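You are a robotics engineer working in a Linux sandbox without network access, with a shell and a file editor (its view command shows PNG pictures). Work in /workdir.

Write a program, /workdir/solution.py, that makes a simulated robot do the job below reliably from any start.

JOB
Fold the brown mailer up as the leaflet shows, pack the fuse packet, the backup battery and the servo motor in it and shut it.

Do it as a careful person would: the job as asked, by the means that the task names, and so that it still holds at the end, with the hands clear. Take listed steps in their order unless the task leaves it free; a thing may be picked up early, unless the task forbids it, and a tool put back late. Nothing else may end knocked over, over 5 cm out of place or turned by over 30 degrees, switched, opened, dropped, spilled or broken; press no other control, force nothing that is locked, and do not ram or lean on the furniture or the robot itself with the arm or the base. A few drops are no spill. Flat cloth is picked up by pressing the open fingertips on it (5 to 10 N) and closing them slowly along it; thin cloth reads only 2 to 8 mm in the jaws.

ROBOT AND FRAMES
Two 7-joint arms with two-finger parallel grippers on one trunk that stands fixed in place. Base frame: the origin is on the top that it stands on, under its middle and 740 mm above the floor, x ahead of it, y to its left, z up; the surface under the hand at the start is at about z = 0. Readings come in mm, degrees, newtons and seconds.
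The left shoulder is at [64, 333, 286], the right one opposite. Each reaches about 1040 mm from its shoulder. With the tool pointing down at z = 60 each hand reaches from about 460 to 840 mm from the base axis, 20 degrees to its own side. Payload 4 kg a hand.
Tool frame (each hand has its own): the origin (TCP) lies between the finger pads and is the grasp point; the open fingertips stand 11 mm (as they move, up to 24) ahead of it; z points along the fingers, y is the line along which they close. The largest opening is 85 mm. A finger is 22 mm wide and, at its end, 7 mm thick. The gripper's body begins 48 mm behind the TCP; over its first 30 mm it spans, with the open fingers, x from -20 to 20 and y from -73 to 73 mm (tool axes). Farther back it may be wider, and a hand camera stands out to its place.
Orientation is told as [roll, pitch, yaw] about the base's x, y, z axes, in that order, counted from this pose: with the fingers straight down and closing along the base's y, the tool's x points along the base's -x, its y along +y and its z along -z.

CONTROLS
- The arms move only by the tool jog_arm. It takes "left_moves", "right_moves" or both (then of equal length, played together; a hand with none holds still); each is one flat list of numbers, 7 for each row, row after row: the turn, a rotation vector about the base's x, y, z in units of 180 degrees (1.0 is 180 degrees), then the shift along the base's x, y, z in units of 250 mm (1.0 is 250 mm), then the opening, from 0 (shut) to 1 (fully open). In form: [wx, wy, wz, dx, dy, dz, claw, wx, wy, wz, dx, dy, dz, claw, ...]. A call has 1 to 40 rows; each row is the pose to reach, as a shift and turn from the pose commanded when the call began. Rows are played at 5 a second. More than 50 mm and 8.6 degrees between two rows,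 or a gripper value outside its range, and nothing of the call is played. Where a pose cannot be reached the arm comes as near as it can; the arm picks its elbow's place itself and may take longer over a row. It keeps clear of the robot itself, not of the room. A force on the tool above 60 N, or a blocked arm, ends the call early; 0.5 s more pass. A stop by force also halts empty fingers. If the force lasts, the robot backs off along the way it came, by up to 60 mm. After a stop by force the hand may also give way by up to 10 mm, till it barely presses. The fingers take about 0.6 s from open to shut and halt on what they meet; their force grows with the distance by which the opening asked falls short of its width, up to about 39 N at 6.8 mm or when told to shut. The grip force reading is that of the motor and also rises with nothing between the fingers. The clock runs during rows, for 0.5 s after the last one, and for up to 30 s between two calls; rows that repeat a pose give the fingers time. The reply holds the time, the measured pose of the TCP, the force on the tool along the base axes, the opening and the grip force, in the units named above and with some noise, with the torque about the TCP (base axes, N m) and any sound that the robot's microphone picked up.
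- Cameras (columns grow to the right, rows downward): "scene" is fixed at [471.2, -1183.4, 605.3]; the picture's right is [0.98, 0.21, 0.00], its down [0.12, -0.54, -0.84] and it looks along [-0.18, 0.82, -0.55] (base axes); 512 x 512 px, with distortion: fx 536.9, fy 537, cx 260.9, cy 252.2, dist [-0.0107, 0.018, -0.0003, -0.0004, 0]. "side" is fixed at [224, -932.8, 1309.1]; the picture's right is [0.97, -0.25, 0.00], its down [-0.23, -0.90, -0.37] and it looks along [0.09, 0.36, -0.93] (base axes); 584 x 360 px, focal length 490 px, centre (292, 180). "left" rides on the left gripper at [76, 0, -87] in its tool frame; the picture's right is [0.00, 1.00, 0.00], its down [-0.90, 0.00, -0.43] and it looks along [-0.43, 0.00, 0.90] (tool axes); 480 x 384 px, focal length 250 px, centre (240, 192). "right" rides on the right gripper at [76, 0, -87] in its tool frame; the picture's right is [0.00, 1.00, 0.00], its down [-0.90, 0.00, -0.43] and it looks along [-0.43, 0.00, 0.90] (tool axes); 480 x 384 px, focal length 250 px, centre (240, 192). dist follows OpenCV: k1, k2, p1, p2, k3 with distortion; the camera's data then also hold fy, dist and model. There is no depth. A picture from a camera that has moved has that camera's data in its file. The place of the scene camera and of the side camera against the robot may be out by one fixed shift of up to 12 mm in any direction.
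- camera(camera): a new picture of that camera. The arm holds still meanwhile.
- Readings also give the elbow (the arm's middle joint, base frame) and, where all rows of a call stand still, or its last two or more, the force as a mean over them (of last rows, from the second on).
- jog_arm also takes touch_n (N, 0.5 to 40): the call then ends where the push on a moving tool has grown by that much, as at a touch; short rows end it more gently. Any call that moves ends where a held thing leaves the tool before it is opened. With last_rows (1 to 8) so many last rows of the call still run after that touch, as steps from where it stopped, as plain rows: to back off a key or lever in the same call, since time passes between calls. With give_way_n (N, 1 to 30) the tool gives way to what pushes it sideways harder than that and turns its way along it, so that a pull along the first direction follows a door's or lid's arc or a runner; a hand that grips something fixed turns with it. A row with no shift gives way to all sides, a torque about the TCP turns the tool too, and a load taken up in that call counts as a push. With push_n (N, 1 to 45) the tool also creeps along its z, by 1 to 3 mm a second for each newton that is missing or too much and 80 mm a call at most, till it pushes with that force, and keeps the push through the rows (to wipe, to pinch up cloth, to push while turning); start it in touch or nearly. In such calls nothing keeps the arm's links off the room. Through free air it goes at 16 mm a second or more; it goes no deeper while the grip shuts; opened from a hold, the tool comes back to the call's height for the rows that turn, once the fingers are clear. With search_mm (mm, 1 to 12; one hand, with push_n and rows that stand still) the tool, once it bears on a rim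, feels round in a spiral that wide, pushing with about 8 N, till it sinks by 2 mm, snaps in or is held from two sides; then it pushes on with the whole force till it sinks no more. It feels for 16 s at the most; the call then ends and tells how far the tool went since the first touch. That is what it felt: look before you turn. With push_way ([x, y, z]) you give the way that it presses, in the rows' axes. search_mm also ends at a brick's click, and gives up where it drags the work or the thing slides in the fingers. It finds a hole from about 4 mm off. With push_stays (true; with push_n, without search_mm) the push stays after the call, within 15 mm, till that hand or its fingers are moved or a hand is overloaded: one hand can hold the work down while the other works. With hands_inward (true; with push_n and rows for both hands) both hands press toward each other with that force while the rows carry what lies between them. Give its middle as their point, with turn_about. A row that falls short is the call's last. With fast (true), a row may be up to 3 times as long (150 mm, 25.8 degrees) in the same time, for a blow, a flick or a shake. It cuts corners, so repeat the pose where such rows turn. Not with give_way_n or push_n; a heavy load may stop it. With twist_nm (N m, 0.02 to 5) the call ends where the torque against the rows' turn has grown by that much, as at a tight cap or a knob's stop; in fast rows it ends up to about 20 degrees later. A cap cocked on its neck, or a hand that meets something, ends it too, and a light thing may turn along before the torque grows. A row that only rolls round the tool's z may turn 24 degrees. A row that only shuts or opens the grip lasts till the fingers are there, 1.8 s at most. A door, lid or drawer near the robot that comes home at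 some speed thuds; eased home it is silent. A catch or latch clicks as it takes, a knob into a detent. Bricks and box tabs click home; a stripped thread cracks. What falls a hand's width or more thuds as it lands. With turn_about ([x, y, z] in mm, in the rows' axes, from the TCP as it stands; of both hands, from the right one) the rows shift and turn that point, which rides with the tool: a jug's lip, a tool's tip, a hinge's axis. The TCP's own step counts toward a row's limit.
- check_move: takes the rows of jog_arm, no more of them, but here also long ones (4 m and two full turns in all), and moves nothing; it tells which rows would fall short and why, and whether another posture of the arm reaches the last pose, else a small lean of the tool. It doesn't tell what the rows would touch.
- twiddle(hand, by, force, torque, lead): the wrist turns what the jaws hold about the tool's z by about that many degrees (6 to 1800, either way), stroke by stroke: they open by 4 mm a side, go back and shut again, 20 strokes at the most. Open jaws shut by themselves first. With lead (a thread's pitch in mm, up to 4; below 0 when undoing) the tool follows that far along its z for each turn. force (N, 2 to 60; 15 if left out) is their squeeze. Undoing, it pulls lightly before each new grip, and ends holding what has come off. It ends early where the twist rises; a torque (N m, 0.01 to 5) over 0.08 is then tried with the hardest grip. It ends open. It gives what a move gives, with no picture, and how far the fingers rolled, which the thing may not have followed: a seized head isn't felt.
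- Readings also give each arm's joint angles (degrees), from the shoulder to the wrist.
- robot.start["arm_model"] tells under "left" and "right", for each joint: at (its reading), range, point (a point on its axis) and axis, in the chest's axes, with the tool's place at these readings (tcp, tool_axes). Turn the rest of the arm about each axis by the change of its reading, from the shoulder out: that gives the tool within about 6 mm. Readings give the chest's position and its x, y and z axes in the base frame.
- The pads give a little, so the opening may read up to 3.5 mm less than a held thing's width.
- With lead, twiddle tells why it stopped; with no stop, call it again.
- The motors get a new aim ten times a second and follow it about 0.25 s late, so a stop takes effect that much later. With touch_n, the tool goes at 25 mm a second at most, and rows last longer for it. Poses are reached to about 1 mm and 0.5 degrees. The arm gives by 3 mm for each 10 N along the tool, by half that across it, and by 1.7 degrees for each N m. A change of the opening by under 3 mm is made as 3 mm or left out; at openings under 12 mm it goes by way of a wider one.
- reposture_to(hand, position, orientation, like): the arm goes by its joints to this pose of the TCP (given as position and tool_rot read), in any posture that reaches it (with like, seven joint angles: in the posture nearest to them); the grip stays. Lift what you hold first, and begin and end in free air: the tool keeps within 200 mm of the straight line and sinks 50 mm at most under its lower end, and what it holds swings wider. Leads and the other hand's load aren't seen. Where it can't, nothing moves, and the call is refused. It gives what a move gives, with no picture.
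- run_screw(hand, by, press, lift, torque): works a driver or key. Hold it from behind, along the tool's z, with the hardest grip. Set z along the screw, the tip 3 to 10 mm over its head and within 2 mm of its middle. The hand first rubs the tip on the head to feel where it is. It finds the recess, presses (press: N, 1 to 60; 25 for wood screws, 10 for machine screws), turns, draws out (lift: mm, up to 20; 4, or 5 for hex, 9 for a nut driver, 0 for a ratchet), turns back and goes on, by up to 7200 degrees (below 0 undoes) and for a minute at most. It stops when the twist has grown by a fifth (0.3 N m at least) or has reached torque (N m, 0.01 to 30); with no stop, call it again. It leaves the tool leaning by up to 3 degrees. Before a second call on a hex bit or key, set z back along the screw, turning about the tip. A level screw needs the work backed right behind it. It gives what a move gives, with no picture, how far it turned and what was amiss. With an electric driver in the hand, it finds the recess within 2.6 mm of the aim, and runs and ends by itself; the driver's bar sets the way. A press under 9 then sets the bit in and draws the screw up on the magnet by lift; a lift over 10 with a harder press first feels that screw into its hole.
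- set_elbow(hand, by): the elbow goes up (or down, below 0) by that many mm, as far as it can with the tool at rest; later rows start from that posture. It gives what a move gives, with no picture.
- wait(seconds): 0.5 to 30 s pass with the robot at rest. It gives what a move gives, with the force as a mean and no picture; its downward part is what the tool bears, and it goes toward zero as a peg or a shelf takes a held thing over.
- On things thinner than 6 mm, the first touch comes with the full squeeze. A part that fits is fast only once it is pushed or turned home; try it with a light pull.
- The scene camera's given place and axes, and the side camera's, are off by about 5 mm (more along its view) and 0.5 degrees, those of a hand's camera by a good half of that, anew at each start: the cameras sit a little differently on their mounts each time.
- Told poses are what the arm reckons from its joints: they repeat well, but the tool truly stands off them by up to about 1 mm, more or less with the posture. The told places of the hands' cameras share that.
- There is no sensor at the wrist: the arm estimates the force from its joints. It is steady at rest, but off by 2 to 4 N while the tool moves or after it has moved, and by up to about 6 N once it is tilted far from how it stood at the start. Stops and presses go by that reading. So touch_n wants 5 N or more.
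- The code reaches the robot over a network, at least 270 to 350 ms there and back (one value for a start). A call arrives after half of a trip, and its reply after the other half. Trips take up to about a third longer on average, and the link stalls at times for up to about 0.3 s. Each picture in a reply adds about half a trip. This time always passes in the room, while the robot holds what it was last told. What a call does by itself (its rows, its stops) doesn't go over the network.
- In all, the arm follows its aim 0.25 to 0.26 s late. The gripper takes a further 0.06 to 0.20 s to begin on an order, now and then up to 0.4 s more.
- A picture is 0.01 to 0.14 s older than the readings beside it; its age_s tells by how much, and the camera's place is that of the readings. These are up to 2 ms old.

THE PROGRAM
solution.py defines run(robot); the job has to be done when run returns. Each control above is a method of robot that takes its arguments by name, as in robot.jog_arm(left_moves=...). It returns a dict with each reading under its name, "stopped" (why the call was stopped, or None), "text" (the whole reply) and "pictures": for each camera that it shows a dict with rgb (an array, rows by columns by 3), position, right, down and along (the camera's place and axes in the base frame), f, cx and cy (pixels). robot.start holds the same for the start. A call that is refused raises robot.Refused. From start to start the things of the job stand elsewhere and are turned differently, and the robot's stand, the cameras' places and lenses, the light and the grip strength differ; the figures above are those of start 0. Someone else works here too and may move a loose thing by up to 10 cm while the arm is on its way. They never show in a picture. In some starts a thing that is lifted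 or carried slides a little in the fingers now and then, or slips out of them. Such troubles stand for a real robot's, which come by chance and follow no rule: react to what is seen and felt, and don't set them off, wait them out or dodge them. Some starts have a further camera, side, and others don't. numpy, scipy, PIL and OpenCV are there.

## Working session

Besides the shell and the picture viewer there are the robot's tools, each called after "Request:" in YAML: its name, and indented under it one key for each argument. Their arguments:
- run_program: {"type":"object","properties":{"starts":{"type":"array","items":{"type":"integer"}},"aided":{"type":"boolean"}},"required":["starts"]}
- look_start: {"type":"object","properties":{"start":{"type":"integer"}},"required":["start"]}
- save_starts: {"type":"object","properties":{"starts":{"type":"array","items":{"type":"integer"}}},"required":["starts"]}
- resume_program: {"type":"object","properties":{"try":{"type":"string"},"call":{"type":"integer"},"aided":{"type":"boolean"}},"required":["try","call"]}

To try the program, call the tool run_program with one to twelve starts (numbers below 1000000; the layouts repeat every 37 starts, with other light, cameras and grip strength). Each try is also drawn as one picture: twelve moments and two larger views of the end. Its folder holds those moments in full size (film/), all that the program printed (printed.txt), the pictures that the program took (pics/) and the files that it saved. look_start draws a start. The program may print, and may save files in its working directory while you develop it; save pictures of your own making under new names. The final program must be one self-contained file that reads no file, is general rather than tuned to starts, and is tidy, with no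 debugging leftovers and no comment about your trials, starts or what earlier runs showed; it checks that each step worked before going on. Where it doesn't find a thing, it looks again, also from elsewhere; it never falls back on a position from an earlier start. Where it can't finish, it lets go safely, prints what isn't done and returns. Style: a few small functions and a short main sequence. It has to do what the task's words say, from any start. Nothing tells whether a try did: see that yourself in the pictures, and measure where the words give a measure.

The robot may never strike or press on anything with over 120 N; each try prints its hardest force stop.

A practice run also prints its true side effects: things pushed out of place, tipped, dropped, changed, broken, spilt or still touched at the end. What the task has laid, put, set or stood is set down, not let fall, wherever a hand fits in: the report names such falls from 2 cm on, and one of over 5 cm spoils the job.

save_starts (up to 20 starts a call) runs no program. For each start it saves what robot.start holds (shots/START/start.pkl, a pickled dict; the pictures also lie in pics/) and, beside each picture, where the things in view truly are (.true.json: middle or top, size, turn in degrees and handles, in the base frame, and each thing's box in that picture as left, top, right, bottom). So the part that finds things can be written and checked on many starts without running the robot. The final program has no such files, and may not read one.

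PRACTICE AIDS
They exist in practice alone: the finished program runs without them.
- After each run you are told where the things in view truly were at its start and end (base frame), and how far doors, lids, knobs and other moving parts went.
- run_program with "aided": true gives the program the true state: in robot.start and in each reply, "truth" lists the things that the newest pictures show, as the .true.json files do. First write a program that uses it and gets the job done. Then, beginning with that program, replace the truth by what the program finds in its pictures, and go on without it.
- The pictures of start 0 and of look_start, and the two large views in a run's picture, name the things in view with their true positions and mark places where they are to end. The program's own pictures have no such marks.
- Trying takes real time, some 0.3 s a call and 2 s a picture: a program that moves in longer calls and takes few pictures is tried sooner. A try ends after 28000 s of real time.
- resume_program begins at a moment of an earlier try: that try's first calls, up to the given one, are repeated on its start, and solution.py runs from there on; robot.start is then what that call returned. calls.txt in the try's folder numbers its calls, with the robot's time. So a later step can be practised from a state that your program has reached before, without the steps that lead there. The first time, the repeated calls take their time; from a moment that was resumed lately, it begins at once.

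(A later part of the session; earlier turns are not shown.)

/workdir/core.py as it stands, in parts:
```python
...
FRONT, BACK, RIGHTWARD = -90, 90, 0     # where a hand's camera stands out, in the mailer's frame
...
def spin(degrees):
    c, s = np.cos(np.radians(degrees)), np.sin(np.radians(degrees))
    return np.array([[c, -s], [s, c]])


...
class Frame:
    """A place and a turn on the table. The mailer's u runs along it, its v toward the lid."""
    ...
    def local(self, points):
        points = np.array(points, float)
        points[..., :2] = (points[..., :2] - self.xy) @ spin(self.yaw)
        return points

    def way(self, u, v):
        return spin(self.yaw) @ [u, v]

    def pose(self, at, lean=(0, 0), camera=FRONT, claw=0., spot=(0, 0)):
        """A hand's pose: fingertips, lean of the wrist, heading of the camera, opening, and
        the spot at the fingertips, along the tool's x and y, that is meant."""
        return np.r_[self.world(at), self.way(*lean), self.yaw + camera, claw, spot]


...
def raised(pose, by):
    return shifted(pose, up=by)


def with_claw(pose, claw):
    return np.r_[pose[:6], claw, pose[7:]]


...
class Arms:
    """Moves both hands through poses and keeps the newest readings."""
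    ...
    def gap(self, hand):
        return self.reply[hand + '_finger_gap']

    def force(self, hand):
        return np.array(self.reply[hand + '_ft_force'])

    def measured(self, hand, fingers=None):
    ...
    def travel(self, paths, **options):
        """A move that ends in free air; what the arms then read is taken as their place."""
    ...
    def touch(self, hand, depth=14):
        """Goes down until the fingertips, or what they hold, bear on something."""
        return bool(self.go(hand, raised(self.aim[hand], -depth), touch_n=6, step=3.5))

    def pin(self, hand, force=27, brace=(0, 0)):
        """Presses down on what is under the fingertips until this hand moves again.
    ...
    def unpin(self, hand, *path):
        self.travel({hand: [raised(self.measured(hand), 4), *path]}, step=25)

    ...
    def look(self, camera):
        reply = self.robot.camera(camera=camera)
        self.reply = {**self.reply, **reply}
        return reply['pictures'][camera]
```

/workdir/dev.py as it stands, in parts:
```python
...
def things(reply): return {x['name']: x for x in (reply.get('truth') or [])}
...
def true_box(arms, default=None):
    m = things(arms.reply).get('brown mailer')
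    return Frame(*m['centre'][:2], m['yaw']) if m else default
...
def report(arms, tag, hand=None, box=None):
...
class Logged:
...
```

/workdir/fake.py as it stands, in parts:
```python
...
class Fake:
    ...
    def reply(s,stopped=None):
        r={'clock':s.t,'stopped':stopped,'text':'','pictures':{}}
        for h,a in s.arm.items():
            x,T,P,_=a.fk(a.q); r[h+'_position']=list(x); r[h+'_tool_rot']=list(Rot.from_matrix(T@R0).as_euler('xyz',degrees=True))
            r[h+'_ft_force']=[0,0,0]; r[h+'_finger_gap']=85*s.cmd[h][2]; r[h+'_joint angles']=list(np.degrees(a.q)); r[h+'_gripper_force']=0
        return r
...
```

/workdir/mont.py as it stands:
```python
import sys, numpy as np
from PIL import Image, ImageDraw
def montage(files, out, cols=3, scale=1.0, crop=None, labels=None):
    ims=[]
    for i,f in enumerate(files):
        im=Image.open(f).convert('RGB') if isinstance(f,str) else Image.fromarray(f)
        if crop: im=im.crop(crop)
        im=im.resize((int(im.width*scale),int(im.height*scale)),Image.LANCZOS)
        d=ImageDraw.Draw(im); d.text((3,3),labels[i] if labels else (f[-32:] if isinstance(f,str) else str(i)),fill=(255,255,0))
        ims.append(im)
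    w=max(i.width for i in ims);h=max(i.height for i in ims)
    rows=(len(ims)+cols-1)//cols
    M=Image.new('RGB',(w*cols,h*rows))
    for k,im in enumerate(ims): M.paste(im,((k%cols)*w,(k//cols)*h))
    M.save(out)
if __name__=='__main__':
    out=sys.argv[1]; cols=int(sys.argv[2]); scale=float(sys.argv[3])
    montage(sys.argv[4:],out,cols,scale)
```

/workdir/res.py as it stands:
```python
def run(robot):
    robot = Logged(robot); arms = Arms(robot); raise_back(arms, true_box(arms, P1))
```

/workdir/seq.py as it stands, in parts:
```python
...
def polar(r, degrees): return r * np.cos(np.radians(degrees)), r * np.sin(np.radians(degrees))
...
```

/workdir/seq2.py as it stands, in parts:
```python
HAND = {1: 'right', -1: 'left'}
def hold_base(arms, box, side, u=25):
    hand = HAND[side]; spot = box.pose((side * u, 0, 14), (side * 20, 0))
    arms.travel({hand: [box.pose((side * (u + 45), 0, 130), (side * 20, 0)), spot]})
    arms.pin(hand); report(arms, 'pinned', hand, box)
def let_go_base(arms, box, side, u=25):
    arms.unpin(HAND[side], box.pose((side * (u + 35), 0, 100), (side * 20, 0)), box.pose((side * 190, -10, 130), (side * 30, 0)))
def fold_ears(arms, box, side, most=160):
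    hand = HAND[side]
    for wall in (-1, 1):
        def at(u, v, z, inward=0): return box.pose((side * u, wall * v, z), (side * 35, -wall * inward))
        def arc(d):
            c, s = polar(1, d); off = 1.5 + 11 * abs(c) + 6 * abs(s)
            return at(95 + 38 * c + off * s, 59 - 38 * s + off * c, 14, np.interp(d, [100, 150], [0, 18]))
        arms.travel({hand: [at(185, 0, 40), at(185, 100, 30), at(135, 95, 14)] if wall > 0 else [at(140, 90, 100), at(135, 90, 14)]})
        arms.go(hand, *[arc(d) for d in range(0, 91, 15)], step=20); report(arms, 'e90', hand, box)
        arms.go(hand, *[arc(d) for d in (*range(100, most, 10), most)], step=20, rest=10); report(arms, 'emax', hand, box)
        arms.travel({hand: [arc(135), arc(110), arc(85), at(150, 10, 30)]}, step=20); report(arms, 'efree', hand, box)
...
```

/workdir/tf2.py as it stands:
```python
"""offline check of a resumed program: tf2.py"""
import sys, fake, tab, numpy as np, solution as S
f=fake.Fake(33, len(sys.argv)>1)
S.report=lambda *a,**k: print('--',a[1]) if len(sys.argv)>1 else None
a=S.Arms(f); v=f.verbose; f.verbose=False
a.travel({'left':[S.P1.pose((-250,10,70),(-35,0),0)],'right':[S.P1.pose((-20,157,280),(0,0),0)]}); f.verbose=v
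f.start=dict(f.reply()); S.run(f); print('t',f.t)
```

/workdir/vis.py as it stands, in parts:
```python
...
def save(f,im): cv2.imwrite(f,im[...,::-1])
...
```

```bash
cd /workdir; python3 - <<'EOF'
s=open('seq2.py').read()
a=s.index('def fold_ears'); 
s=s[:a]+'''def fold_ears(arms, box, side, most=155):
    hand = HAND[side]
    for wall in (-1, 1):
        def at(u, v, z, out=35, inward=0): return box.pose((side * u, wall * v, z), (side * out, -wall * inward))
        def arc(d):
            c, s = polar(1, d); off = 1.5 + 11 * abs(c) + 6 * abs(s); r = np.interp(d, [30, 90], [43, 38])
            return at(95 + r * c + off * s, 59 - r * s + off * c, np.interp(d, [110, 145], [15, 10]),
                      np.interp(d, [45, 90], [52, 38]) if wall > 0 else 35, np.interp(d, [80, 150], [0, 20]))
        arms.travel({hand: [at(180, 0, 35, 45), at(180, 95, 25, 52), at(140, 90, 15, 52)] if wall > 0 else [at(140, 90, 100), at(138, 90, 15)]})
        arms.go(hand, *[arc(d) for d in range(0, 91, 15)], step=20); report(arms, 'e90', hand, box)
        arms.go(hand, *[arc(d) for d in (*range(100, most, 10), most)], step=20, rest=10); report(arms, 'emax', hand, box)
        arms.travel({hand: [arc(135), arc(110), arc(85), at(150, 10, 30, 38)]}, step=20)
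def roll_wall(arms, box, side):
    hand = HAND[side]; inward = box.way(-side, 0)
    def go(tag, *path, **k): arms.go(hand, *path, **k); report(arms, tag, hand, box)
    def pad(s, z, lean=5): return box.pose((side * (98 + s), 0, z), (side * lean, 0), FRONT, .6, (0, -side * 25.5))
    def tip(s, z, lean): return box.pose((side * (98 + s), 0, z), (side * lean, 0), FRONT, 0, (0, side * 7))
    def jaws(inner, outer, z): return box.pose((side * (98 + (inner + outer) / 2), 0, z), claw=(outer - inner) / 85)
    arms.travel({hand: [pad(138, 50), pad(138, 9)]}); arms.touch(hand); z0 = arms.aim[hand][2]
    push = dict(push_n=9, push_way=[*inward, 0])
    go('edge', pad(128, z0), step=3, rest=4, **push)
    go('lift', raised(arms.aim[hand], 24), step=3, **push)
    go('curl', *[pad(66 + s, z0 + z - np.interp(d, [25, 90], [0, 10])) for d in range(35, 96, 10) for s, z in [polar(63, d)]], step=20)
    arms.travel({hand: [pad(95, 45), pad(130, 40), pad(140, 75), tip(150, 70, 20), tip(140, 18, 30)]}, step=25); report(arms, 'rest')
    go('up', tip(105, 28, 30), tip(80, 45, 30), tip(62, 55, 30), step=15)
    go('r90', *[tip(*polar(82, d), np.interp(d, [50, 110], [30, 0])) for d in range(50, 91, 10)], step=15)
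    go('r120', tip(-18, 80, 5), tip(-36, 76, 0), tip(-50, 72, 0), step=15)
    go('open', jaws(-43, 19, 72), step=8, rest=2); arms.look('scene')
    go('D', jaws(-43, 19, 57), jaws(-40, 4, 52), step=6)
    go('E', jaws(-34, 3, 32), step=8)
    go('F', jaws(-9, 2.5, 30), step=2.5)
    go('G', jaws(-3.3, -3.3, 30), rest=3); arms.look('scene')
def run(robot):
    robot = Logged(robot); arms = Arms(robot); box = Frame(385, -335, -54.5)
    fold_ears(arms, box, 1)
    let_go_base(arms, box, -1)
    arms.travel({'right': [box.pose((160, 0, 130), (25, 0))]})
    hold_base(arms, box, 1, 35)
    fold_ears(arms, box, -1); arms.look('scene'); box = true_box(arms, box)
    roll_wall(arms, box, -1)
'''
open('seq2.py','w').write(s)
EOF
cat runs/027_start33/calls.txt | sed -n 40,56p | tr '\n' ';'; cat core.py dev.py seq.py seq2.py > solution.py; sed -i "s/a.travel({'left':\[S.P1.*/a.travel(eval(open('tf2.init').read(),vars(S))); f.verbose=v/" tf2.py; echo "{'left':[P2.pose((-25,0,5),(-20,0))],'right':[P2.pose((190,-30,130),(30,0))]}" > tf2.init; python3 tf2.py | cut -c1-170 | grep -v '^--'
```

```text
40 114.7 s jog_arm;41 117.8 s jog_arm;42 120.1 s jog_arm;43 122.9 s jog_arm;44 124.5 s jog_arm;45 125.8 s jog_arm;46 126.2 s camera;47 130.3 s jog_arm;48 133.0 s jog_arm;49 134.9 s jog_arm;50 137.1 s jog_arm;51 139.3 s jog_arm;52 141.6 s jog_arm;53 145.8 s jog_arm;54 148.1 s jog_arm;55 150.2 s jog_arm;56 152.7 s jog_arm;[6 t=16] r: J4 10..52 J5 -22..-15 J6 101..117 J7 -126..-111  <<<<< SHORT [41.  8.] gap (87, 16, 31) low 10 self 314
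t 90.30000000000048
```

```bash
cd /workdir; sed -i 's/np.interp(d, \[45, 90\], \[52, 38\])/np.interp(d, [45, 90], [45, 38])/; s/at(180, 0, 35, 45), at(180, 95, 25, 52), at(140, 90, 15, 52)/at(175, 0, 30, 37), at(175, 95, 25, 37), at(140, 90, 15, 45)/' seq2.py; cat core.py dev.py seq.py seq2.py > solution.py; python3 tf2.py v | cut -c1-150 | grep -v '^--' | sed -n '5,6p;22,40p'
```

```text
[6 t=16] r: J4 49..64 J5 -20..-13 J6 88..98 J7 -119..-111 gap (106, 20, 32) low 25 self 306
[7 t=18] r: J4 53..80 J5 -19..-18 J6 76..96 J7 -116..-108 gap (110, 20, 32) low 25 self 281
[23 t=60] l: J4 93..114 J5 -6..-4 J6 -5..41 J7 79..80 gap (121, 12, 40) low 14 self 237
[24 t=62] l: J4 94..94 J5 -3..-2 J6 34..35 J7 78..79 gap (121, 12, 40) low 14 self 237
[25 t=64] l: J4 92..94 J5 -2..-0 J6 34..35 J7 77..78 gap (119, 12, 40) low 14 self 237
[26 t=67] l: J4 91..92 J5 -0..1 J6 35..38 J7 76..77 gap (119, 12, 40) low 14 self 237
[27 t=69] l: J4 75..89 J5 1..1 J6 41..51 J7 76..78 gap (107, 7, 3) low 14 self 237
[28 t=72] l: J4 79..127 J5 1..9 J6 -15..48 J7 60..77 gap (114, 20, 32) low 14 self 237
[29 t=75] l: J4 113..125 J5 6..7 J6 -13..1 J7 62..66 gap (122, 12, 39) low 14 self 237
[30 t=78] l: J4 73..111 J5 4..8 J6 3..50 J7 66..75 gap (103, 20, 31) low 14 self 237
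[31 t=79] l: J4 38..67 J5 1..4 J6 55..78 J7 76..79 gap (54, 6, 3) low 14 self 237
[32 t=82] l: J4 40..51 J5 0..1 J6 70..77 J7 79..79 gap (55, 6, 3) low 14 self 237
[33 t=84] l: J4 50..52 J5 0..0 J6 69..70 J7 79..79 gap (53, 6, 3) low 14 self 237
[34 t=86] l: J4 50..52 J5 0..0 J6 67..69 J7 79..79 gap (49, 7, 3) low 14 self 237
[35 t=88] l: J4 52..56 J5 0..0 J6 65..66 J7 79..79 gap (53, 7, 3) low 14 self 237
[36 t=89] l: J4 56..56 J5 0..0 J6 65..65 J7 79..79 gap (70, 7, 3) low 14 self 237
t 89.90000000000047
```

Request:
resume_program:
  try: "runs/027_start33"
  call: 50
  aided: true

```text
start 33: the program ran to its end; ended at 229 s after 38 calls; force stops 0; side effects: spares mailer is still touched; spares mailer left front ear is still touched; picture: runs/028_start33/film.png
truly, at the start (base frame, mm): brown mailer middle [318.0, -444.0, 2.0], turned -69.0 degrees; fuse packet middle [503.0, -657.0, 9.0], turned -113.0 degrees; brown mailer inside top [322.0, -442.0, 3.0], turned -69.0 degrees; backup battery middle [641.0, -555.0, 9.0], turned -105.0 degrees; servo motor middle [449.0, -722.0, 9.0], turned 118.0 degrees; leaflet middle [607.0, -165.0, 133.0], turned -42.0 degrees; brown mailer right back ear middle [443.0, -526.0, 2.0], turned to 0.0 degrees (shut 90.0, open 0.0); brown mailer right lid wing middle [523.0, -485.0, 2.0], turned to 0.0 degrees (shut 90.0, open 0.0); brown mailer right outer wall middle [364.0, -565.0, 2.0], turned to -0.0 degrees (shut 90.0, open 0.0); brown mailer back wall middle [402.0, -412.0, 2.0], turned to -0.0 degrees (shut 90.0, open 0.0); brown mailer right wall top middle [376.0, -598.0, 2.0], turned to 0.0 degrees (shut 90.0, open 0.0); brown mailer lid middle [484.0, -382.0, 2.0], turned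 to -0.0 degrees (shut 90.0, open 0.0); brown mailer right inner wall middle [388.0, -630.0, 2.0], turned to 0.0 degrees (shut 90.0, open 0.0); brown mailer right front ear middle [278.0, -587.0, 2.0], turned to -0.0 degrees (shut 90.0, open 0.0); brown mailer tuck flap middle [562.0, -352.0, 2.0], turned to -0.0 degrees (shut 90.0, open 0.0); brown mailer front wall middle [235.0, -475.0, 2.0], turned to 0.0 degrees (shut 90.0, open 0.0)
truly, at the end (base frame, mm): brown mailer middle [386.0, -335.0, 2.0], turned -55.0 degrees; fuse packet middle [503.0, -657.0, 9.0], turned -113.0 degrees; brown mailer inside top [389.0, -332.0, 3.0], turned -55.0 degrees; backup battery middle [641.0, -555.0, 9.0], turned -105.0 degrees; servo motor middle [449.0, -722.0, 9.0], turned 118.0 degrees; brown mailer left front ear middle [297.0, -280.0, 37.0], turned to 87.0 degrees (shut 90.0, open 0.0); brown mailer left back ear middle [363.0, -230.0, 38.0], turned to 81.6 degrees (shut 90.0, open 0.0); brown mailer left outer wall middle [311.0, -229.0, 2.0], turned to 0.1 degrees (shut 90.0, open 0.0); brown mailer right front ear middle [410.0, -438.0, 37.0], turned to 82.3 degrees (shut 90.0, open 0.0); brown mailer right back ear middle [477.0, -391.0, 38.0], turned to 82.0 degrees (shut 90.0, open 0.0); brown mailer front wall middle [332.0, -373.0, 32.0], turned to 74.7 degrees (shut 90.0, open 0.0); brown mailer back wall middle [440.0, -296.0, 32.0], turned to 73.9 degrees (shut 90.0, open 0.0); brown mailer left wall top middle [290.0, -200.0, 2.0], turned to 3.2 degrees (shut 90.0, open 0.0); brown mailer right outer wall middle [461.0, -440.0, 2.0], turned to 0.3 degrees (shut 90.0, open 0.0); brown mailer left inner wall middle [276.0, -180.0, 25.0], turned to 43.7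 degrees (shut 90.0, open 0.0); brown mailer right wall top middle [482.0, -469.0, 2.0], turned to 0.4 degrees (shut 90.0, open 0.0)
truly, parts that move: brown mailer right back ear turns from 90 (shut) to 0 (open) degrees: 0 at the start, -1 to 148.2 on the way, 82 at the end; brown mailer right lid wing turns from 90 (shut) to 0 (open) degrees: 0 at the start, 0 to 1.2 on the way, 1.1 at the end; brown mailer right outer wall turns from 90 (shut) to 0 (open) degrees: -0 at the start, -0 to 0.3 on the way, 0.3 at the end; brown mailer back wall turns from 90 (shut) to 0 (open) degrees: -0 at the start, -0 to 80 on the way, 73.9 at the end; brown mailer right wall top turns from 90 (shut) to 0 (open) degrees: 0 at the start, 0 to 0.5 on the way, 0.4 at the end; brown mailer lid turns from 90 (shut) to 0 (open) degrees: -0 at the start, -0 to 8.9 on the way, 8.7 at the end; brown mailer right inner wall turns from 90 (shut) to 0 (open) degrees: 0 at the start, 0 to 0 on the way, -0 at the end; brown mailer right front ear turns from 90 (shut) to 0 (open) degrees: -0 at the start, -0.8 to 151 on the way, 82.3 at the end
6 front=84 lid=9 RFE=90 | r [102 -22  14] F[2 1 1]
emax t147 [385, -336, 2] -54.0 back=76 front=81 lid=9 RFE=151 | r [ 67 -31   9] F[2 0 0]
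e90 t154 [385, -336, 2] -54.0 back=79 front=80 RBE=90 RFE=84 | r [102  20  15] F[ 3 -2  0]
emax t158 [386, -336, 2] -54.0 back=75 front=80 RBE=148 RFE=84 | r [67 30 10] F[ 2 -3  0]
     resync left [ -4.    4.6 -21.8   1.   -1.    0.1   0.    0.    0. ]
pinned t172 [383, -333, 2] -55.0 back=75 front=79 lid=9 RBE=82 RFE=82 | r [36  0  3] F[-8 -6 26]
e90 t177 [383, -333, 2] -55.0 back=75 front=77 LFE=93 RBE=82 RFE=82 | l [-102  -21   16] F[-3  3  0]
emax t181 [383, -333, 2] -55.0 back=75 front=75 LFE=149 RBE=82 RFE=82 | l [-66 -30  11] F[-2  2 -1]
     resync left [ 1.7 -0.   0.7  0.1 -0.1 -0.   0.   0.   0. ]
e90 t188 [383, -333, 2] -54.0 back=78 front=75 LBE=90 LFE=83 RBE=82 RFE=82 | l [-103   19   15] F[-4  2  0]
emax t192 [384, -333, 2] -54.0 back=74 front=75 LBE=147 LFE=83 RBE=82 RFE=82 | l [-67  29  10] F[-1 -1 -1]
     resync left [-1.3 -1.   0.1 -0.2 -0.1 -0.1  0.   0.   0. ]
edge t202 [385, -334, 2] -55.0 back=74 front=75 LBE=82 LFE=83 RBE=82 RFE=82 | l [-227    0    1] F[-8 -1  2]
lift t204 [385, -334, 2] -55.0 back=74 front=75 LBE=82 LFE=82 LIW=7 LOW=3 LWT=8 RBE=82 RFE=82 | l [-224    0   24] F[-5  1 -1]
curl t206 [386, -334, 2] -55.0 back=74 front=75 LBE=82 LFE=82 LIW=87 LOW=2 LWT=14 RBE=82 RFE=82 | l [-155    1   55] F[-1  1  0]
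     resync left [ 3.  -3.3  1.6 -0.3  0.6  0.2  0.   0.   0. ]
rest t210 [386, -334, 2] -55.0 back=74 front=75 LIW=42 LWT=5 lid=9 RBE=82 RFE=82
up t212 [386, -335, 2] -55.0 back=74 front=75 LBE=82 LFE=82 LIW=72 LOW=12 LWT=11 RBE=82 RFE=82 | l [-161    0   55] F[-3  1 -1]
r90 t215 [386, -335, 2] -55.0 back=74 front=75 LBE=82 LFE=82 LIW=44 LWT=3 RBE=82 RFE=82 | l [-98   1  83] F[-1  3  0]
r120 t217 [386, -335, 2] -55.0 back=74 front=75 LBE=82 LFE=82 lid=9 RBE=82 RFE=82 | l [-49   0  72] F[-2  1 -1]
open t220 [386, -335, 2] -55.0 back=74 front=75 LBE=82 LFE=82 LIW=44 LWT=3 RBE=82 RFE=82 | l [-87   0  72] F[ 0  0 -1]
D t222 [386, -335, 2] -55.0 back=74 front=75 LBE=82 LFE=82 LIW=44 LWT=3 RBE=82 RFE=82 | l [-81   0  52] F[-2  0  1]
E t224 [386, -335, 2] -55.0 back=74 front=75 LBE=82 LFE=82 LIW=44 LWT=3 RBE=82 RFE=82 | l [-83   0  32] F[0 0 1]
F t226 [386, -335, 2] -55.0 back=74 front=75 LBE=82 LFE=83 LIW=44 LWT=3 RBE=82 RFE=82 | l [-95   0  30] F[-1  0  0] gap 11.1
G t228 [386, -335, 2] -55.0 back=74 front=75 LBE=82 LFE=87 LIW=44 LWT=3 RBE=82 RFE=82 | l [-95   0  30] F[-1  0  0] gap 3.3
```

```bash
cd /workdir; python3 - <<'EOF'
s=open('seq2.py').read()
a=s.index("    go('up'"); b=s.index('def run')
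s=s[:a]+'''    def swing(d): s, z = polar(np.interp(d, [30, 90], [73, 77]), d); return tip(s, z + 1.5, np.interp(d, [30, 90], [40, 10]))
    go('up', tip(100, 16, 40), swing(12), swing(20), swing(30), step=10)
    go('r60', swing(40), swing(50), swing(60), step=15)
    go('r90', swing(70), swing(80), swing(90), step=15)
    go('r120', tip(-25, 78, 3), tip(-48, 77, 0), step=15)
    go('open', jaws(-41, 21, 78), step=8, rest=2); arms.look('scene')
    go('D', jaws(-41, 21, 60), jaws(-38, 4, 55), step=6)
    go('E', jaws(-31, 3, 35), step=8)
    go('F', jaws(-9, 2.5, 32), step=2.5)
    go('G', jaws(-3.3, -3.3, 32), rest=3); arms.look('scene')
'''+s[b:]
s=s.replace("def roll_wall(arms, box, side):","def roll_wall(arms, box, side, skip=False):")
a=s.index("    arms.travel({hand: [pad(138, 50)"); b=s.index("    def swing")
body=s[a:b]
s=s[:a]+"    if not skip:\n"+''.join('    '+l+'\n' for l in body.splitlines())+s[b:]
s=s.replace("tip(140, 18, 30)","tip(140, 18, 35)")
open('seq2.py','w').write(s)
open('res.py','w').write('''def run(robot):
    robot = Logged(robot); arms = Arms(robot); box = Frame(386, -334, -55)
    arms.aim['left'] = arms.measured('left', [0, 0, -7])
    roll_wall(arms, box, -1, True)
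''')
EOF
awk '$2>200' runs/028_start33/calls.txt | tr '\n' ';'; cat core.py dev.py seq.py seq2.py res.py > solution.py
```

```text
75 201.7 s jog_arm;76 204.2 s jog_arm;77 206.5 s jog_arm;78 210.1 s jog_arm;79 212.5 s jog_arm;80 215.3 s jog_arm;81 217.2 s jog_arm;82 219.7 s jog_arm;83 220.3 s camera;84 222.3 s jog_arm;85 223.8 s jog_arm;86 225.7 s jog_arm;87 227.8 s jog_arm;88 228.3 s camera;
```

Request:
resume_program:
  try: "runs/028_start33"
  call: 78
  aided: true

```text
start 33: the program ran to its end; ended at 230 s after 11 calls; force stops 0; side effects: spares mailer is still touched; spares mailer left side is still touched; spares mailer left inner is still touched; picture: runs/029_start33/film.png
truly, at the start (base frame, mm): brown mailer middle [318.0, -444.0, 2.0], turned -69.0 degrees; fuse packet middle [503.0, -657.0, 9.0], turned -113.0 degrees; brown mailer inside top [322.0, -442.0, 3.0], turned -69.0 degrees; backup battery middle [641.0, -555.0, 9.0], turned -105.0 degrees; servo motor middle [449.0, -722.0, 9.0], turned 118.0 degrees; leaflet middle [607.0, -165.0, 133.0], turned -42.0 degrees; brown mailer right back ear middle [443.0, -526.0, 2.0], turned to 0.0 degrees (shut 90.0, open 0.0); brown mailer right lid wing middle [523.0, -485.0, 2.0], turned to 0.0 degrees (shut 90.0, open 0.0); brown mailer right outer wall middle [364.0, -565.0, 2.0], turned to -0.0 degrees (shut 90.0, open 0.0); brown mailer back wall middle [402.0, -412.0, 2.0], turned to -0.0 degrees (shut 90.0, open 0.0); brown mailer right wall top middle [376.0, -598.0, 2.0], turned to 0.0 degrees (shut 90.0, open 0.0); brown mailer lid middle [484.0, -382.0, 2.0], turned to -0.0 degrees (shut 90.0, open 0.0); brown mailer right inner wall middle [388.0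, -630.0, 2.0], turned to 0.0 degrees (shut 90.0, open 0.0); brown mailer right front ear middle [278.0, -587.0, 2.0], turned to -0.0 degrees (shut 90.0, open 0.0); brown mailer tuck flap middle [562.0, -352.0, 2.0], turned to -0.0 degrees (shut 90.0, open 0.0); brown mailer front wall middle [235.0, -475.0, 2.0], turned to 0.0 degrees (shut 90.0, open 0.0)
truly, at the end (base frame, mm): brown mailer middle [386.0, -334.0, 2.0], turned -55.0 degrees; fuse packet middle [503.0, -657.0, 9.0], turned -113.0 degrees; brown mailer inside top [389.0, -332.0, 3.0], turned -55.0 degrees; backup battery middle [641.0, -555.0, 9.0], turned -105.0 degrees; servo motor middle [449.0, -722.0, 9.0], turned 118.0 degrees; brown mailer left wall top middle [329.0, -255.0, 68.0], turned to 29.4 degrees (shut 90.0, open 0.0); brown mailer left inner wall middle [341.0, -271.0, 45.0], turned to 116.0 degrees (shut 90.0, open 0.0); brown mailer left outer wall middle [329.0, -254.0, 33.0], turned to 89.6 degrees (shut 90.0, open 0.0); brown mailer left back ear middle [364.0, -233.0, 37.0], turned to 89.4 degrees (shut 90.0, open 0.0); brown mailer left front ear middle [298.0, -280.0, 37.0], turned to 89.4 degrees (shut 90.0, open 0.0); brown mailer right front ear middle [410.0, -437.0, 37.0], turned to 82.3 degrees (shut 90.0, open 0.0); brown mailer right back ear middle [476.0, -390.0, 37.0], turned to 82.0 degrees (shut 90.0, open 0.0); brown mailer front wall middle [332.0, -372.0, 32.0], turned to 75.6 degrees (shut 90.0, open 0.0); brown mailer back wall middle [439.0, -296.0, 32.0], turned to 75.0 degrees (shut 90.0, open 0.0); brown mailer right outer wall middle [461.0, -440.0, 2.0], turned to 0.4 degrees (shut 90.0, open 0.0); brown mailer left lid wing middle [387.0, -198.0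, 118.0], turned to 0.1 degrees (shut 90.0, open 0.0)
truly, parts that move: brown mailer right back ear turns from 90 (shut) to 0 (open) degrees: 0 at the start, -1 to 148.2 on the way, 82 at the end; brown mailer right lid wing turns from 90 (shut) to 0 (open) degrees: 0 at the start, 0 to 1.1 on the way, 1.1 at the end; brown mailer right outer wall turns from 90 (shut) to 0 (open) degrees: -0 at the start, -0 to 0.4 on the way, 0.4 at the end; brown mailer back wall turns from 90 (shut) to 0 (open) degrees: -0 at the start, -0 to 79.2 on the way, 75 at the end; brown mailer right wall top turns from 90 (shut) to 0 (open) degrees: 0 at the start, 0 to 0.5 on the way, 0.4 at the end; brown mailer lid turns from 90 (shut) to 0 (open) degrees: -0 at the start, -0 to 8.7 on the way, 8.7 at the end; brown mailer right inner wall turns from 90 (shut) to 0 (open) degrees: 0 at the start, 0 to 0 on the way, -0 at the end; brown mailer right front ear turns from 90 (shut) to 0 (open) degrees: -0 at the start, -0.7 to 151 on the way, 82.3 at the end
up t213 [386, -335, 2] -55.0 back=74 front=75 LBE=82 LFE=82 LIW=67 LOW=18 LWT=10 RBE=82 RFE=82 | l [-162    0   38] F[-4  3 -2]
r60 t215 [386, -335, 2] -55.0 back=74 front=75 LBE=82 LFE=82 LIW=67 LOW=44 LWT=11 RBE=82 RFE=82 | l [-136    0   67] F[-5  2  0]
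r90 t217 [386, -335, 2] -55.0 back=74 front=75 LBE=84 LFE=84 LIW=65 LOW=73 LWT=11 RBE=82 RFE=82 | l [-99   0  80] F[-3  1  2]
r120 t219 [386, -335, 2] -55.0 back=74 front=75 LBE=90 LFE=90 LIW=72 LOW=90 LWT=11 RBE=82 RFE=82 | l [-51   0  77] F[-4  2  0]
open t221 [386, -335, 2] -55.0 back=74 front=75 LBE=87 LFE=87 LIW=79 LOW=82 LWT=12 RBE=82 RFE=82 | l [-89   0  78] F[0 1 0]
D t224 [386, -335, 2] -55.0 back=74 front=75 LBE=88 LFE=88 LIW=103 LOW=86 LWT=14 RBE=82 RFE=82 | l [-82   0  56] F[-1  0  1]
E t225 [386, -335, 2] -55.0 back=74 front=75 LBE=90 LFE=90 LIW=120 LOW=90 LWT=16 RBE=82 RFE=82 | l [-82   0  40] F[-1  0  8]
F t227 [386, -334, 2] -55.0 back=74 front=75 LBE=89 LFE=89 LIW=118 LOW=90 LWT=24 RBE=82 RFE=82 | l [-85   0  38] F[14 -1  3] gap 29.1
G t229 [386, -334, 2] -55.0 back=75 front=76 LBE=89 LFE=89 LIW=116 LOW=90 LWT=29 RBE=82 RFE=82 | l [-86   0  38] F[12  0  4] gap 27.6
```

```bash
cd /workdir; cat > res.py <<'EOF'
def hold_ears(arms, box):
    def over(u, v, z): return box.pose((u, v, z), camera=RIGHTWARD, claw=.53)
    arms.unpin('right', box.pose((75, -10, 110), (20, 0)), over(115, -20, 110), over(99, 0, 85), over(99, 0, 72))
    arms.pin('right', 22); arms.look('scene'); report(arms, 'ears held', 'right', box)
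def run(robot):
    robot = Logged(robot); arms = Arms(robot); box = Frame(386, -334, -55)
    arms.aim['left'] = arms.measured('left', [0, 0, -7])
    hold_ears(arms, box)
    roll_wall(arms, box, -1, True)
EOF
cat core.py dev.py seq.py seq2.py res.py > solution.py; cat runs/029_start33/printed.txt | tail -2 | cut -c1-200; python3 mont.py v/a.png 2 1 runs/029_start33/film/11*.png; ls runs/029_start33/pics
```

```text
F t227 [386, -334, 2] -55.0 back=74 front=75 LBE=89 LFE=89 LIW=118 LOW=90 LWT=24 RBE=82 RFE=82 | l [-85   0  38] F[14 -1  3] gap 29.1
G t229 [386, -334, 2] -55.0 back=75 front=76 LBE=89 LFE=89 LIW=116 LOW=90 LWT=29 RBE=82 RFE=82 | l [-86   0  38] F[12  0  4] gap 27.6
117_scene.json
117_scene.png
122_scene.json
122_scene.png
```

Request:
resume_program:
  try: "runs/028_start33"
  call: 78
  aided: true

```text
start 33: the program ran to its end; ended at 241 s after 15 calls; force stops 0; side effects: spares mailer left side is still touched; spares mailer left inner is still touched; spares mailer right front ear is still touched; spares mailer right dust is still touched; spares mailer right back ear is still touched; picture: runs/030_start33/film.png
truly, at the start (base frame, mm): brown mailer middle [318.0, -444.0, 2.0], turned -69.0 degrees; fuse packet middle [503.0, -657.0, 9.0], turned -113.0 degrees; brown mailer inside top [322.0, -442.0, 3.0], turned -69.0 degrees; backup battery middle [641.0, -555.0, 9.0], turned -105.0 degrees; servo motor middle [449.0, -722.0, 9.0], turned 118.0 degrees; leaflet middle [607.0, -165.0, 133.0], turned -42.0 degrees; brown mailer right back ear middle [443.0, -526.0, 2.0], turned to 0.0 degrees (shut 90.0, open 0.0); brown mailer right lid wing middle [523.0, -485.0, 2.0], turned to 0.0 degrees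 (shut 90.0, open 0.0); brown mailer right outer wall middle [364.0, -565.0, 2.0], turned to -0.0 degrees (shut 90.0, open 0.0); brown mailer back wall middle [402.0, -412.0, 2.0], turned to -0.0 degrees (shut 90.0, open 0.0); brown mailer right wall top middle [376.0, -598.0, 2.0], turned to 0.0 degrees (shut 90.0, open 0.0); brown mailer lid middle [484.0, -382.0, 2.0], turned to -0.0 degrees (shut 90.0, open 0.0); brown mailer right inner wall middle [388.0, -630.0, 2.0], turned to 0.0 degrees (shut 90.0, open 0.0); brown mailer right front ear middle [278.0, -587.0, 2.0], turned to -0.0 degrees (shut 90.0, open 0.0); brown mailer tuck flap middle [562.0, -352.0, 2.0], turned to -0.0 degrees (shut 90.0, open 0.0); brown mailer front wall middle [235.0, -475.0, 2.0], turned to 0.0 degrees (shut 90.0, open 0.0)
truly, at the end (base frame, mm): brown mailer middle [385.0, -333.0, 2.0], turned -55.0 degrees; fuse packet middle [503.0, -657.0, 9.0], turned -113.0 degrees; brown mailer inside top [388.0, -331.0, 3.0], turned -55.0 degrees; backup battery middle [641.0, -555.0, 9.0], turned -105.0 degrees; servo motor middle [449.0, -722.0, 9.0], turned 118.0 degrees; brown mailer left wall top middle [330.0, -256.0, 67.0], turned to 55.2 degrees (shut 90.0, open 0.0); brown mailer left inner wall middle [332.0, -258.0, 37.0], turned to 123.7 degrees (shut 90.0, open 0.0); brown mailer left outer wall middle [328.0, -253.0, 33.0], turned to 90.5 degrees (shut 90.0, open 0.0); brown mailer left back ear middle [356.0, -237.0, 32.0], turned to 90.0 degrees (shut 90.0, open 0.0); brown mailer right back ear middle [470.0, -397.0, 32.0], turned to 76.2 degrees (shut 90.0, open 0.0); brown mailer right front ear middle [416.0, -435.0, 32.0], turned to 75.1 degrees (shut 90.0,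 open 0.0); brown mailer left front ear middle [304.0, -275.0, 32.0], turned to 90.0 degrees (shut 90.0, open 0.0); brown mailer right outer wall middle [460.0, -440.0, 2.0], turned to 0.8 degrees (shut 90.0, open 0.0); brown mailer right wall top middle [480.0, -468.0, 2.0], turned to 0.4 degrees (shut 90.0, open 0.0); brown mailer left lid wing middle [375.0, -206.0, 120.0], turned to 0.1 degrees (shut 90.0, open 0.0); brown mailer right lid wing middle [502.0, -386.0, 120.0], turned to -1.7 degrees (shut 90.0, open 0.0)
truly, parts that move: brown mailer right back ear turns from 90 (shut) to 0 (open) degrees: 0 at the start, 0 to 82 on the way, 76.2 at the end; brown mailer right lid wing turns from 90 (shut) to 0 (open) degrees: 0 at the start, -1.7 to 1.1 on the way, -1.7 at the end; brown mailer right outer wall turns from 90 (shut) to 0 (open) degrees: -0 at the start, -0 to 2.6 on the way, 0.8 at the end; brown mailer back wall turns from 90 (shut) to 0 (open) degrees: -0 at the start, -0 to 90.7 on the way, 90.2 at the end; brown mailer right wall top turns from 90 (shut) to 0 (open) degrees: 0 at the start, 0 to 0.4 on the way, 0.4 at the end; brown mailer lid turns from 90 (shut) to 0 (open) degrees: -0 at the start, -7.4 to 8.7 on the way, -7.4 at the end; brown mailer right inner wall turns from 90 (shut) to 0 (open) degrees: 0 at the start, 0 to 0 on the way, -0 at the end; brown mailer right front ear turns from 90 (shut) to 0 (open) degrees: -0 at the start, -0 to 82.3 on the way, 75.1 at the end
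     resync right [ 0.1 -1.4 -9.9 -0.5 -0.3  0.   0.   0.   0. ]
ears held t220 [385, -335, 2] -55.0 back=90 front=92 LIW=42 LWT=5 RBE=79 RFE=78 | r [101   0  43] F[ 2 -1 10]
up t225 [385, -336, 5] -55.0 tilt 2 LBE=82 LFE=83 LIW=72 LOW=11 LWT=12 RBE=78 RFE=77 RLW=-2 ROW=3 | l [-163    0   37] F[-5  2 -2]
r60 t226 [385, -336, 3] -54.0 tilt 1 LBE=86 LFE=84 LIW=72 LOW=42 LWT=12 RBE=78 RFE=78 RLW=-2 ROW=2 | l [-137    0   66] F[-4  3  1]
r90 t228 [385, -336, 2] -54.0 LBE=88 LFE=88 LIW=63 LOW=75 LWT=10 RBE=78 RFE=78 RLW=-2 | l [-98   0  79] F[-3  1  1]
r120 t230 [385, -336, 2] -54.0 LBE=90 LFE=90 LIW=73 LOW=90 LWT=12 lid=-7 RBE=78 RFE=78 | l [-51   0  77] F[-2  2  3]
open t232 [385, -336, 2] -54.0 LBE=89 LFE=89 LIW=78 LOW=84 LWT=12 RBE=78 RFE=77 RLW=-2 | l [-88   0  78] F[0 2 1]
D t235 [385, -336, 2] -54.0 LBE=89 LFE=89 LIW=103 LOW=87 LWT=14 RBE=78 RFE=77 RLW=-2 | l [-81   0  56] F[-1  2  2]
E t236 [385, -336, 2] -54.0 LBE=89 LFE=89 LIW=129 LOW=88 LWT=14 RBE=78 RFE=77 RLW=-2 | l [-84   0  35] F[0 2 2]
F t238 [385, -333, 2] -55.0 LBE=90 LFE=90 LIW=133 LOW=90 LWT=31 RBE=77 RFE=76 RLW=-2 | l [-92   2  33] F[ 7  1 -1] gap 16.5
G t240 [385, -333, 2] -55.0 LBE=90 LFE=90 LIW=126 LOW=90 LWT=50 RBE=76 RFE=75 RLW=-2 | l [-95   2  33] F[1 2 1] gap 10.5
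```

```bash
cd /workdir; python3 -c "
from PIL import Image
import glob
a=Image.open('runs/030_start33/film.png'); print(a.size)
a.crop((0,600,1280,1000)).save('v/a.png')"
```

```text
(1280, 1000)
```

View /workdir/v/a.png

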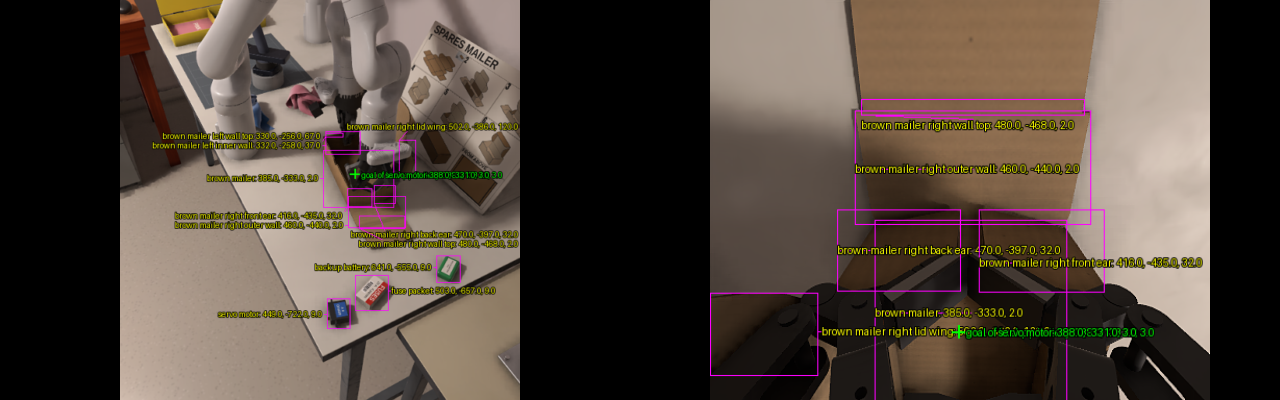

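```bash
cd /workdir; python3 - <<'EOF'
s=open('seq2.py').read()
a=s.index("def roll_wall"); b=s.index('def run')
s=s[:a]+'''def roll_wall(arms, box, side, skip=False):
    hand = HAND[side]; inward = box.way(-side, 0)
    def go(tag, *path, **k): arms.go(hand, *path, **k); report(arms, tag, hand, box)
    def pad(s, z, lean=5): return box.pose((side * (98 + s), 0, z), (side * lean, 0), FRONT, .6, (0, -side * 25.5))
    def tip(s, z, lean): return box.pose((side * (98 + s), 0, z), (side * lean, 0), FRONT, 0, (0, side * 7))
    def jaws(inner, outer, z): return box.pose((side * (98 + (inner + outer) / 2), 0, z), claw=(outer - inner) / 85)
    def under(d, finger, lean): s, z = polar(130, d); return finger(s - 10, z - 15, lean)
    if not skip:
        arms.travel({hand: [pad(138, 50), pad(138, 9)]}); arms.touch(hand); z0 = arms.aim[hand][2]
        push = dict(push_n=8, push_way=[*inward, 0])
        go('edge', pad(128, z0), step=3, rest=4, **push)
        p = raised(arms.aim[hand], 11); q = raised(p, 6); q[3:5] = box.way(side * 35, 0)
        go('lift', p, q, step=3, rest=2, **push)
        go('ramp', *[under(d, pad, 35) for d in (20, 30, 40)], step=15)
        go('ramp', *[under(d, pad, 35) for d in (50, 60)], step=15)
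        arms.travel({hand: [under(45, pad, 35), under(30, pad, 35), pad(135, 95, 35), tip(150, 90, 38), tip(140, 38, 38)]}, step=25); report(arms, 'rest')
    go('up', *[under(d, tip, 38) for d in (25, 40, 55, 70)], tip(14, 108, 38), tip(3, 89, 35), step=15)
    go('b1', tip(-12, 89, 32), step=6)
    go('b2', tip(-27, 87, 20), step=6)
    go('b3', tip(-38, 76, 8), tip(-43, 69, 0), step=6)
    go('open', jaws(-38, 21, 70), step=8, rest=2); arms.look('scene')
    go('D', jaws(-38, 21, 57), jaws(-37, 4, 52), step=6)
    go('E', jaws(-32, 3, 33), step=8)
    go('F', jaws(-9, 2.5, 30), step=2.5)
    go('G', jaws(-3.3, -3.3, 30), rest=3); arms.look('scene')
'''+s[b:]
open('seq2.py','w').write(s)
open('res.py','w').write('''def run(robot):
    robot = Logged(robot); arms = Arms(robot); box = Frame(384, -333.5, -54.5)
    roll_wall(arms, box, -1)
    arms.go('left', with_claw(arms.aim['left'], .5), rest=3); report(arms, 'opened')
''')
EOF
sed -n 69,74p runs/028_start33/calls.txt | tr '\n' ';'; cat core.py dev.py seq.py seq2.py res.py > solution.py
```

```text
69 187.7 s jog_arm;70 192.0 s jog_arm;71 194.2 s jog_arm;72 194.6 s camera;73 197.3 s jog_arm;74 199.2 s jog_arm;
```

Request:
resume_program:
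  try: "runs/028_start33"
  call: 71
  aided: true

```text
start 33: the program ran to its end; ended at 234 s after 19 calls; force stops 0; side effects: spares mailer is still touched; spares mailer left front ear is still touched; spares mailer left inner is still touched; picture: runs/031_start33/film.png
truly, at the start (base frame, mm): brown mailer middle [318.0, -444.0, 2.0], turned -69.0 degrees; fuse packet middle [503.0, -657.0, 9.0], turned -113.0 degrees; brown mailer inside top [322.0, -442.0, 3.0], turned -69.0 degrees; backup battery middle [641.0, -555.0, 9.0], turned -105.0 degrees; servo motor middle [449.0, -722.0, 9.0], turned 118.0 degrees; leaflet middle [607.0, -165.0, 133.0], turned -42.0 degrees; brown mailer right back ear middle [443.0, -526.0, 2.0], turned to 0.0 degrees (shut 90.0, open 0.0); brown mailer right lid wing middle [523.0, -485.0, 2.0], turned to 0.0 degrees (shut 90.0, open 0.0); brown mailer right outer wall middle [364.0, -565.0, 2.0], turned to -0.0 degrees (shut 90.0, open 0.0); brown mailer back wall middle [402.0, -412.0, 2.0], turned to -0.0 degrees (shut 90.0, open 0.0); brown mailer right wall top middle [376.0, -598.0, 2.0], turned to 0.0 degrees (shut 90.0, open 0.0); brown mailer lid middle [484.0, -382.0, 2.0], turned to -0.0 degrees (shut 90.0, open 0.0); brown mailer right inner wall middle [388.0, -630.0, 2.0], turned to 0.0 degrees (shut 90.0, open 0.0); brown mailer right front ear middle [278.0, -587.0, 2.0], turned to -0.0 degrees (shut 90.0, open 0.0); brown mailer tuck flap middle [562.0, -352.0, 2.0], turned to -0.0 degrees (shut 90.0, open 0.0); brown mailer front wall middle [235.0, -475.0, 2.0], turned to 0.0 degrees (shut 90.0, open 0.0)
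truly, at the end (base frame, mm): brown mailer middle [391.0, -341.0, 2.0], turned -54.0 degrees; fuse packet middle [503.0, -657.0, 9.0], turned -113.0 degrees; brown mailer inside top [395.0, -339.0, 3.0], turned -54.0 degrees; backup battery middle [641.0, -555.0, 9.0], turned -105.0 degrees; servo motor middle [449.0, -722.0, 9.0], turned 118.0 degrees; brown mailer left inner wall middle [315.0, -235.0, 27.0], turned to 20.3 degrees (shut 90.0, open 0.0); brown mailer left back ear middle [367.0, -238.0, 37.0], turned to 82.6 degrees (shut 90.0, open 0.0); brown mailer left front ear middle [308.0, -295.0, 36.0], turned to 108.5 degrees (shut 90.0, open 0.0); brown mailer left outer wall middle [316.0, -236.0, 3.0], turned to 3.4 degrees (shut 90.0, open 0.0); brown mailer right front ear middle [416.0, -444.0, 37.0], turned to 82.3 degrees (shut 90.0, open 0.0); brown mailer right back ear middle [482.0, -398.0, 37.0], turned to 81.7 degrees (shut 90.0, open 0.0); brown mailer left wall top middle [299.0, -212.0, 8.0], turned to 123.7 degrees (shut 90.0, open 0.0); brown mailer front wall middle [339.0, -379.0, 32.0], turned to 76.8 degrees (shut 90.0, open 0.0); brown mailer back wall middle [445.0, -303.0, 32.0], turned to 75.2 degrees (shut 90.0, open 0.0); brown mailer right outer wall middle [467.0, -447.0, 2.0], turned to 0.8 degrees (shut 90.0, open 0.0); brown mailer left lid wing middle [392.0, -205.0, 119.0], turned to 0.1 degrees (shut 90.0, open 0.0)
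truly, parts that move: brown mailer right back ear turns from 90 (shut) to 0 (open) degrees: 0 at the start, -1 to 148.2 on the way, 81.7 at the end; brown mailer right lid wing turns from 90 (shut) to 0 (open) degrees: 0 at the start, 0 to 1.1 on the way, 1.1 at the end; brown mailer right outer wall turns from 90 (shut) to 0 (open) degrees: -0 at the start, -0 to 0.9 on the way, 0.8 at the end; brown mailer back wall turns from 90 (shut) to 0 (open) degrees: -0 at the start, -0 to 79.2 on the way, 75.2 at the end; brown mailer right wall top turns from 90 (shut) to 0 (open) degrees: 0 at the start, 0 to 0.5 on the way, 0.4 at the end; brown mailer lid turns from 90 (shut) to 0 (open) degrees: -0 at the start, -0 to 8.7 on the way, 8.7 at the end; brown mailer right inner wall turns from 90 (shut) to 0 (open) degrees: 0 at the start, 0 to 0 on the way, -0 at the end; brown mailer right front ear turns from 90 (shut) to 0 (open) degrees: -0 at the start, -0.7 to 151 on the way, 82.3 at the end
edge t201 [385, -334, 2] -54.0 back=74 front=75 LBE=82 LFE=82 RBE=82 RFE=82 | l [-227    0    1] F[-8  2  2]
lift t204 [388, -337, 2] -54.0 back=74 front=75 LBE=82 LFE=82 LIW=7 LWT=7 RBE=82 RFE=82 | l [-221    0   16] F[-10   3   0]
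ramp t207 [390, -340, 2] -54.0 back=74 front=75 LBE=82 LFE=82 LIW=41 LOW=10 LWT=16 RBE=82 RFE=82 | l [-181    0   71] F[-3  3 -1]
ramp t208 [390, -340, 2] -54.0 back=74 front=75 LBE=82 LFE=82 LIW=43 LOW=32 LWT=17 RBE=82 RFE=82 | l [-146   -1  100] F[-2  1  0]
     resync left [ 3.6 -5.4  1.7 -0.6  0.9  0.   0.   0.   0. ]
rest t212 [390, -340, 2] -54.0 back=74 front=75 LIW=20 LWT=5 lid=9 RBE=82 RFE=82
up t216 [390, -340, 2] -54.0 back=74 front=75 LBE=82 LFE=82 LIW=71 LOW=45 LWT=19 RBE=82 RFE=82 | l [-101    0   90] F[-2  4  2]
b1 t217 [390, -340, 2] -54.0 back=74 front=75 LBE=82 LFE=82 LIW=73 LOW=54 LWT=17 RBE=82 RFE=82 | l [-86   0  90] F[-3  2  1]
b2 t219 [390, -340, 2] -54.0 back=74 front=75 LBE=82 LFE=82 LIW=76 LOW=62 LWT=16 RBE=82 RFE=82 | l [-71   0  88] F[-4  2 -1]
b3 t221 [390, -340, 2] -54.0 back=74 front=75 LBE=83 LFE=83 LIW=91 LOW=71 LWT=16 RBE=82 RFE=82 | l [-55   0  70] F[-2  2  1]
open t223 [390, -340, 2] -54.0 back=74 front=75 LBE=81 LFE=83 LIW=76 LOW=47 LWT=11 RBE=82 RFE=82 | l [-90   0  71] F[-2  1  1]
D t226 [390, -340, 2] -54.0 back=75 front=76 LBE=112 LFE=110 LIW=101 LOW=56 LWT=15 RBE=82 RFE=82 | l [-82   0  64] F[-10   2  17]
E t227 [390, -340, 2] -54.0 back=76 front=77 LBE=118 LFE=116 LIW=94 LOW=57 LWT=23 RBE=82 RFE=82 | l [-82   0  64] F[-14   4  41]
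F t229 [391, -341, 2] -54.0 back=76 front=77 LBE=89 LFE=89 LIW=-3 LWT=149 RBE=82 RFE=82 | l [-103   -1   27] F[-13   2   4] gap 18.9
G t231 [391, -341, 2] -54.0 back=76 front=77 LBE=88 LFE=88 LIW=-2 LWT=148 RBE=82 RFE=82 | l [-103   -1   27] F[-15   3   4] gap 17.7
opened t233 [391, -341, 2] -54.0 back=75 front=77 LBE=82 LFE=109 LIW=20 LOW=3 LWT=124 RBE=82 RFE=82
```

```bash
cd /workdir; cat > res.py <<'EOF'
def run(robot):
    robot = Logged(robot); arms = Arms(robot); box = Frame(386, -334, -55); side = -1; hand = 'left'
    arms.aim['left'] = arms.measured('left', [0, 0, -7])
    def go(tag, *path, **k):
        arms.go(hand, *path, **k); T = things(arms.reply); F = arms.force(hand); F[:2] = F[:2] @ spin(box.yaw); p = box.local(arms.measured(hand)[:3])
        print(tag, 'box', box.local(T['brown mailer']['centre'])[:2].round(), [round(T['brown mailer ' + n]['now']) if 'brown mailer ' + n in T else None for n in ('left outer wall', 'left wall top', 'left inner wall', 'left front ear', 'front wall', 'back wall')], 's,z', round(-p[0] - 98), round(p[2]), 'F', F.round(), arms.gap(hand), [l for l in arms.reply['text'].split('\n') if 'sound' in l or 'click' in l])
    def tip(s, z, lean): return box.pose((side * (98 + s), 0, z), (side * lean, 0), FRONT, 0, (0, side * 7))
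    def jaws(inner, outer, z): return box.pose((side * (98 + (inner + outer) / 2), 0, z), claw=(outer - inner) / 85)
    def swing(d): s, z = polar(np.interp(d, [30, 90], [73, 74]), d); return tip(s, z + 1.5, np.interp(d, [30, 90], [40, 10]))
    go('r60', tip(100, 16, 40), swing(12), *[swing(d) for d in range(20, 61, 10)], step=12)
    go('r90', swing(70), swing(80), swing(90), step=15)
    go('a', tip(-14, 75, 0), step=5)
    go('b', tip(-21, 70, 0), step=4)
    go('c', tip(-27, 64, 0), step=4)
    go('d', tip(-32, 58, 0), step=4)
    go('e', tip(-36, 52, 0), step=4)
    go('f', tip(-45, 68, 0), step=6)
    go('open', jaws(-38, 21, 72), step=8, rest=2)
    go('D', jaws(-38, 21, 57), jaws(-37, 4, 52), step=6)
    go('E', jaws(-32, 3, 33), step=8)
    go('F', jaws(-9, 2.5, 30), step=2.5)
    go('G', jaws(-3.3, -3.3, 30), rest=3)
    go('o', jaws(-18, 12, 30), rest=3)
EOF
cat core.py dev.py seq.py seq2.py res.py > solution.py
```

```text
(no output)
```

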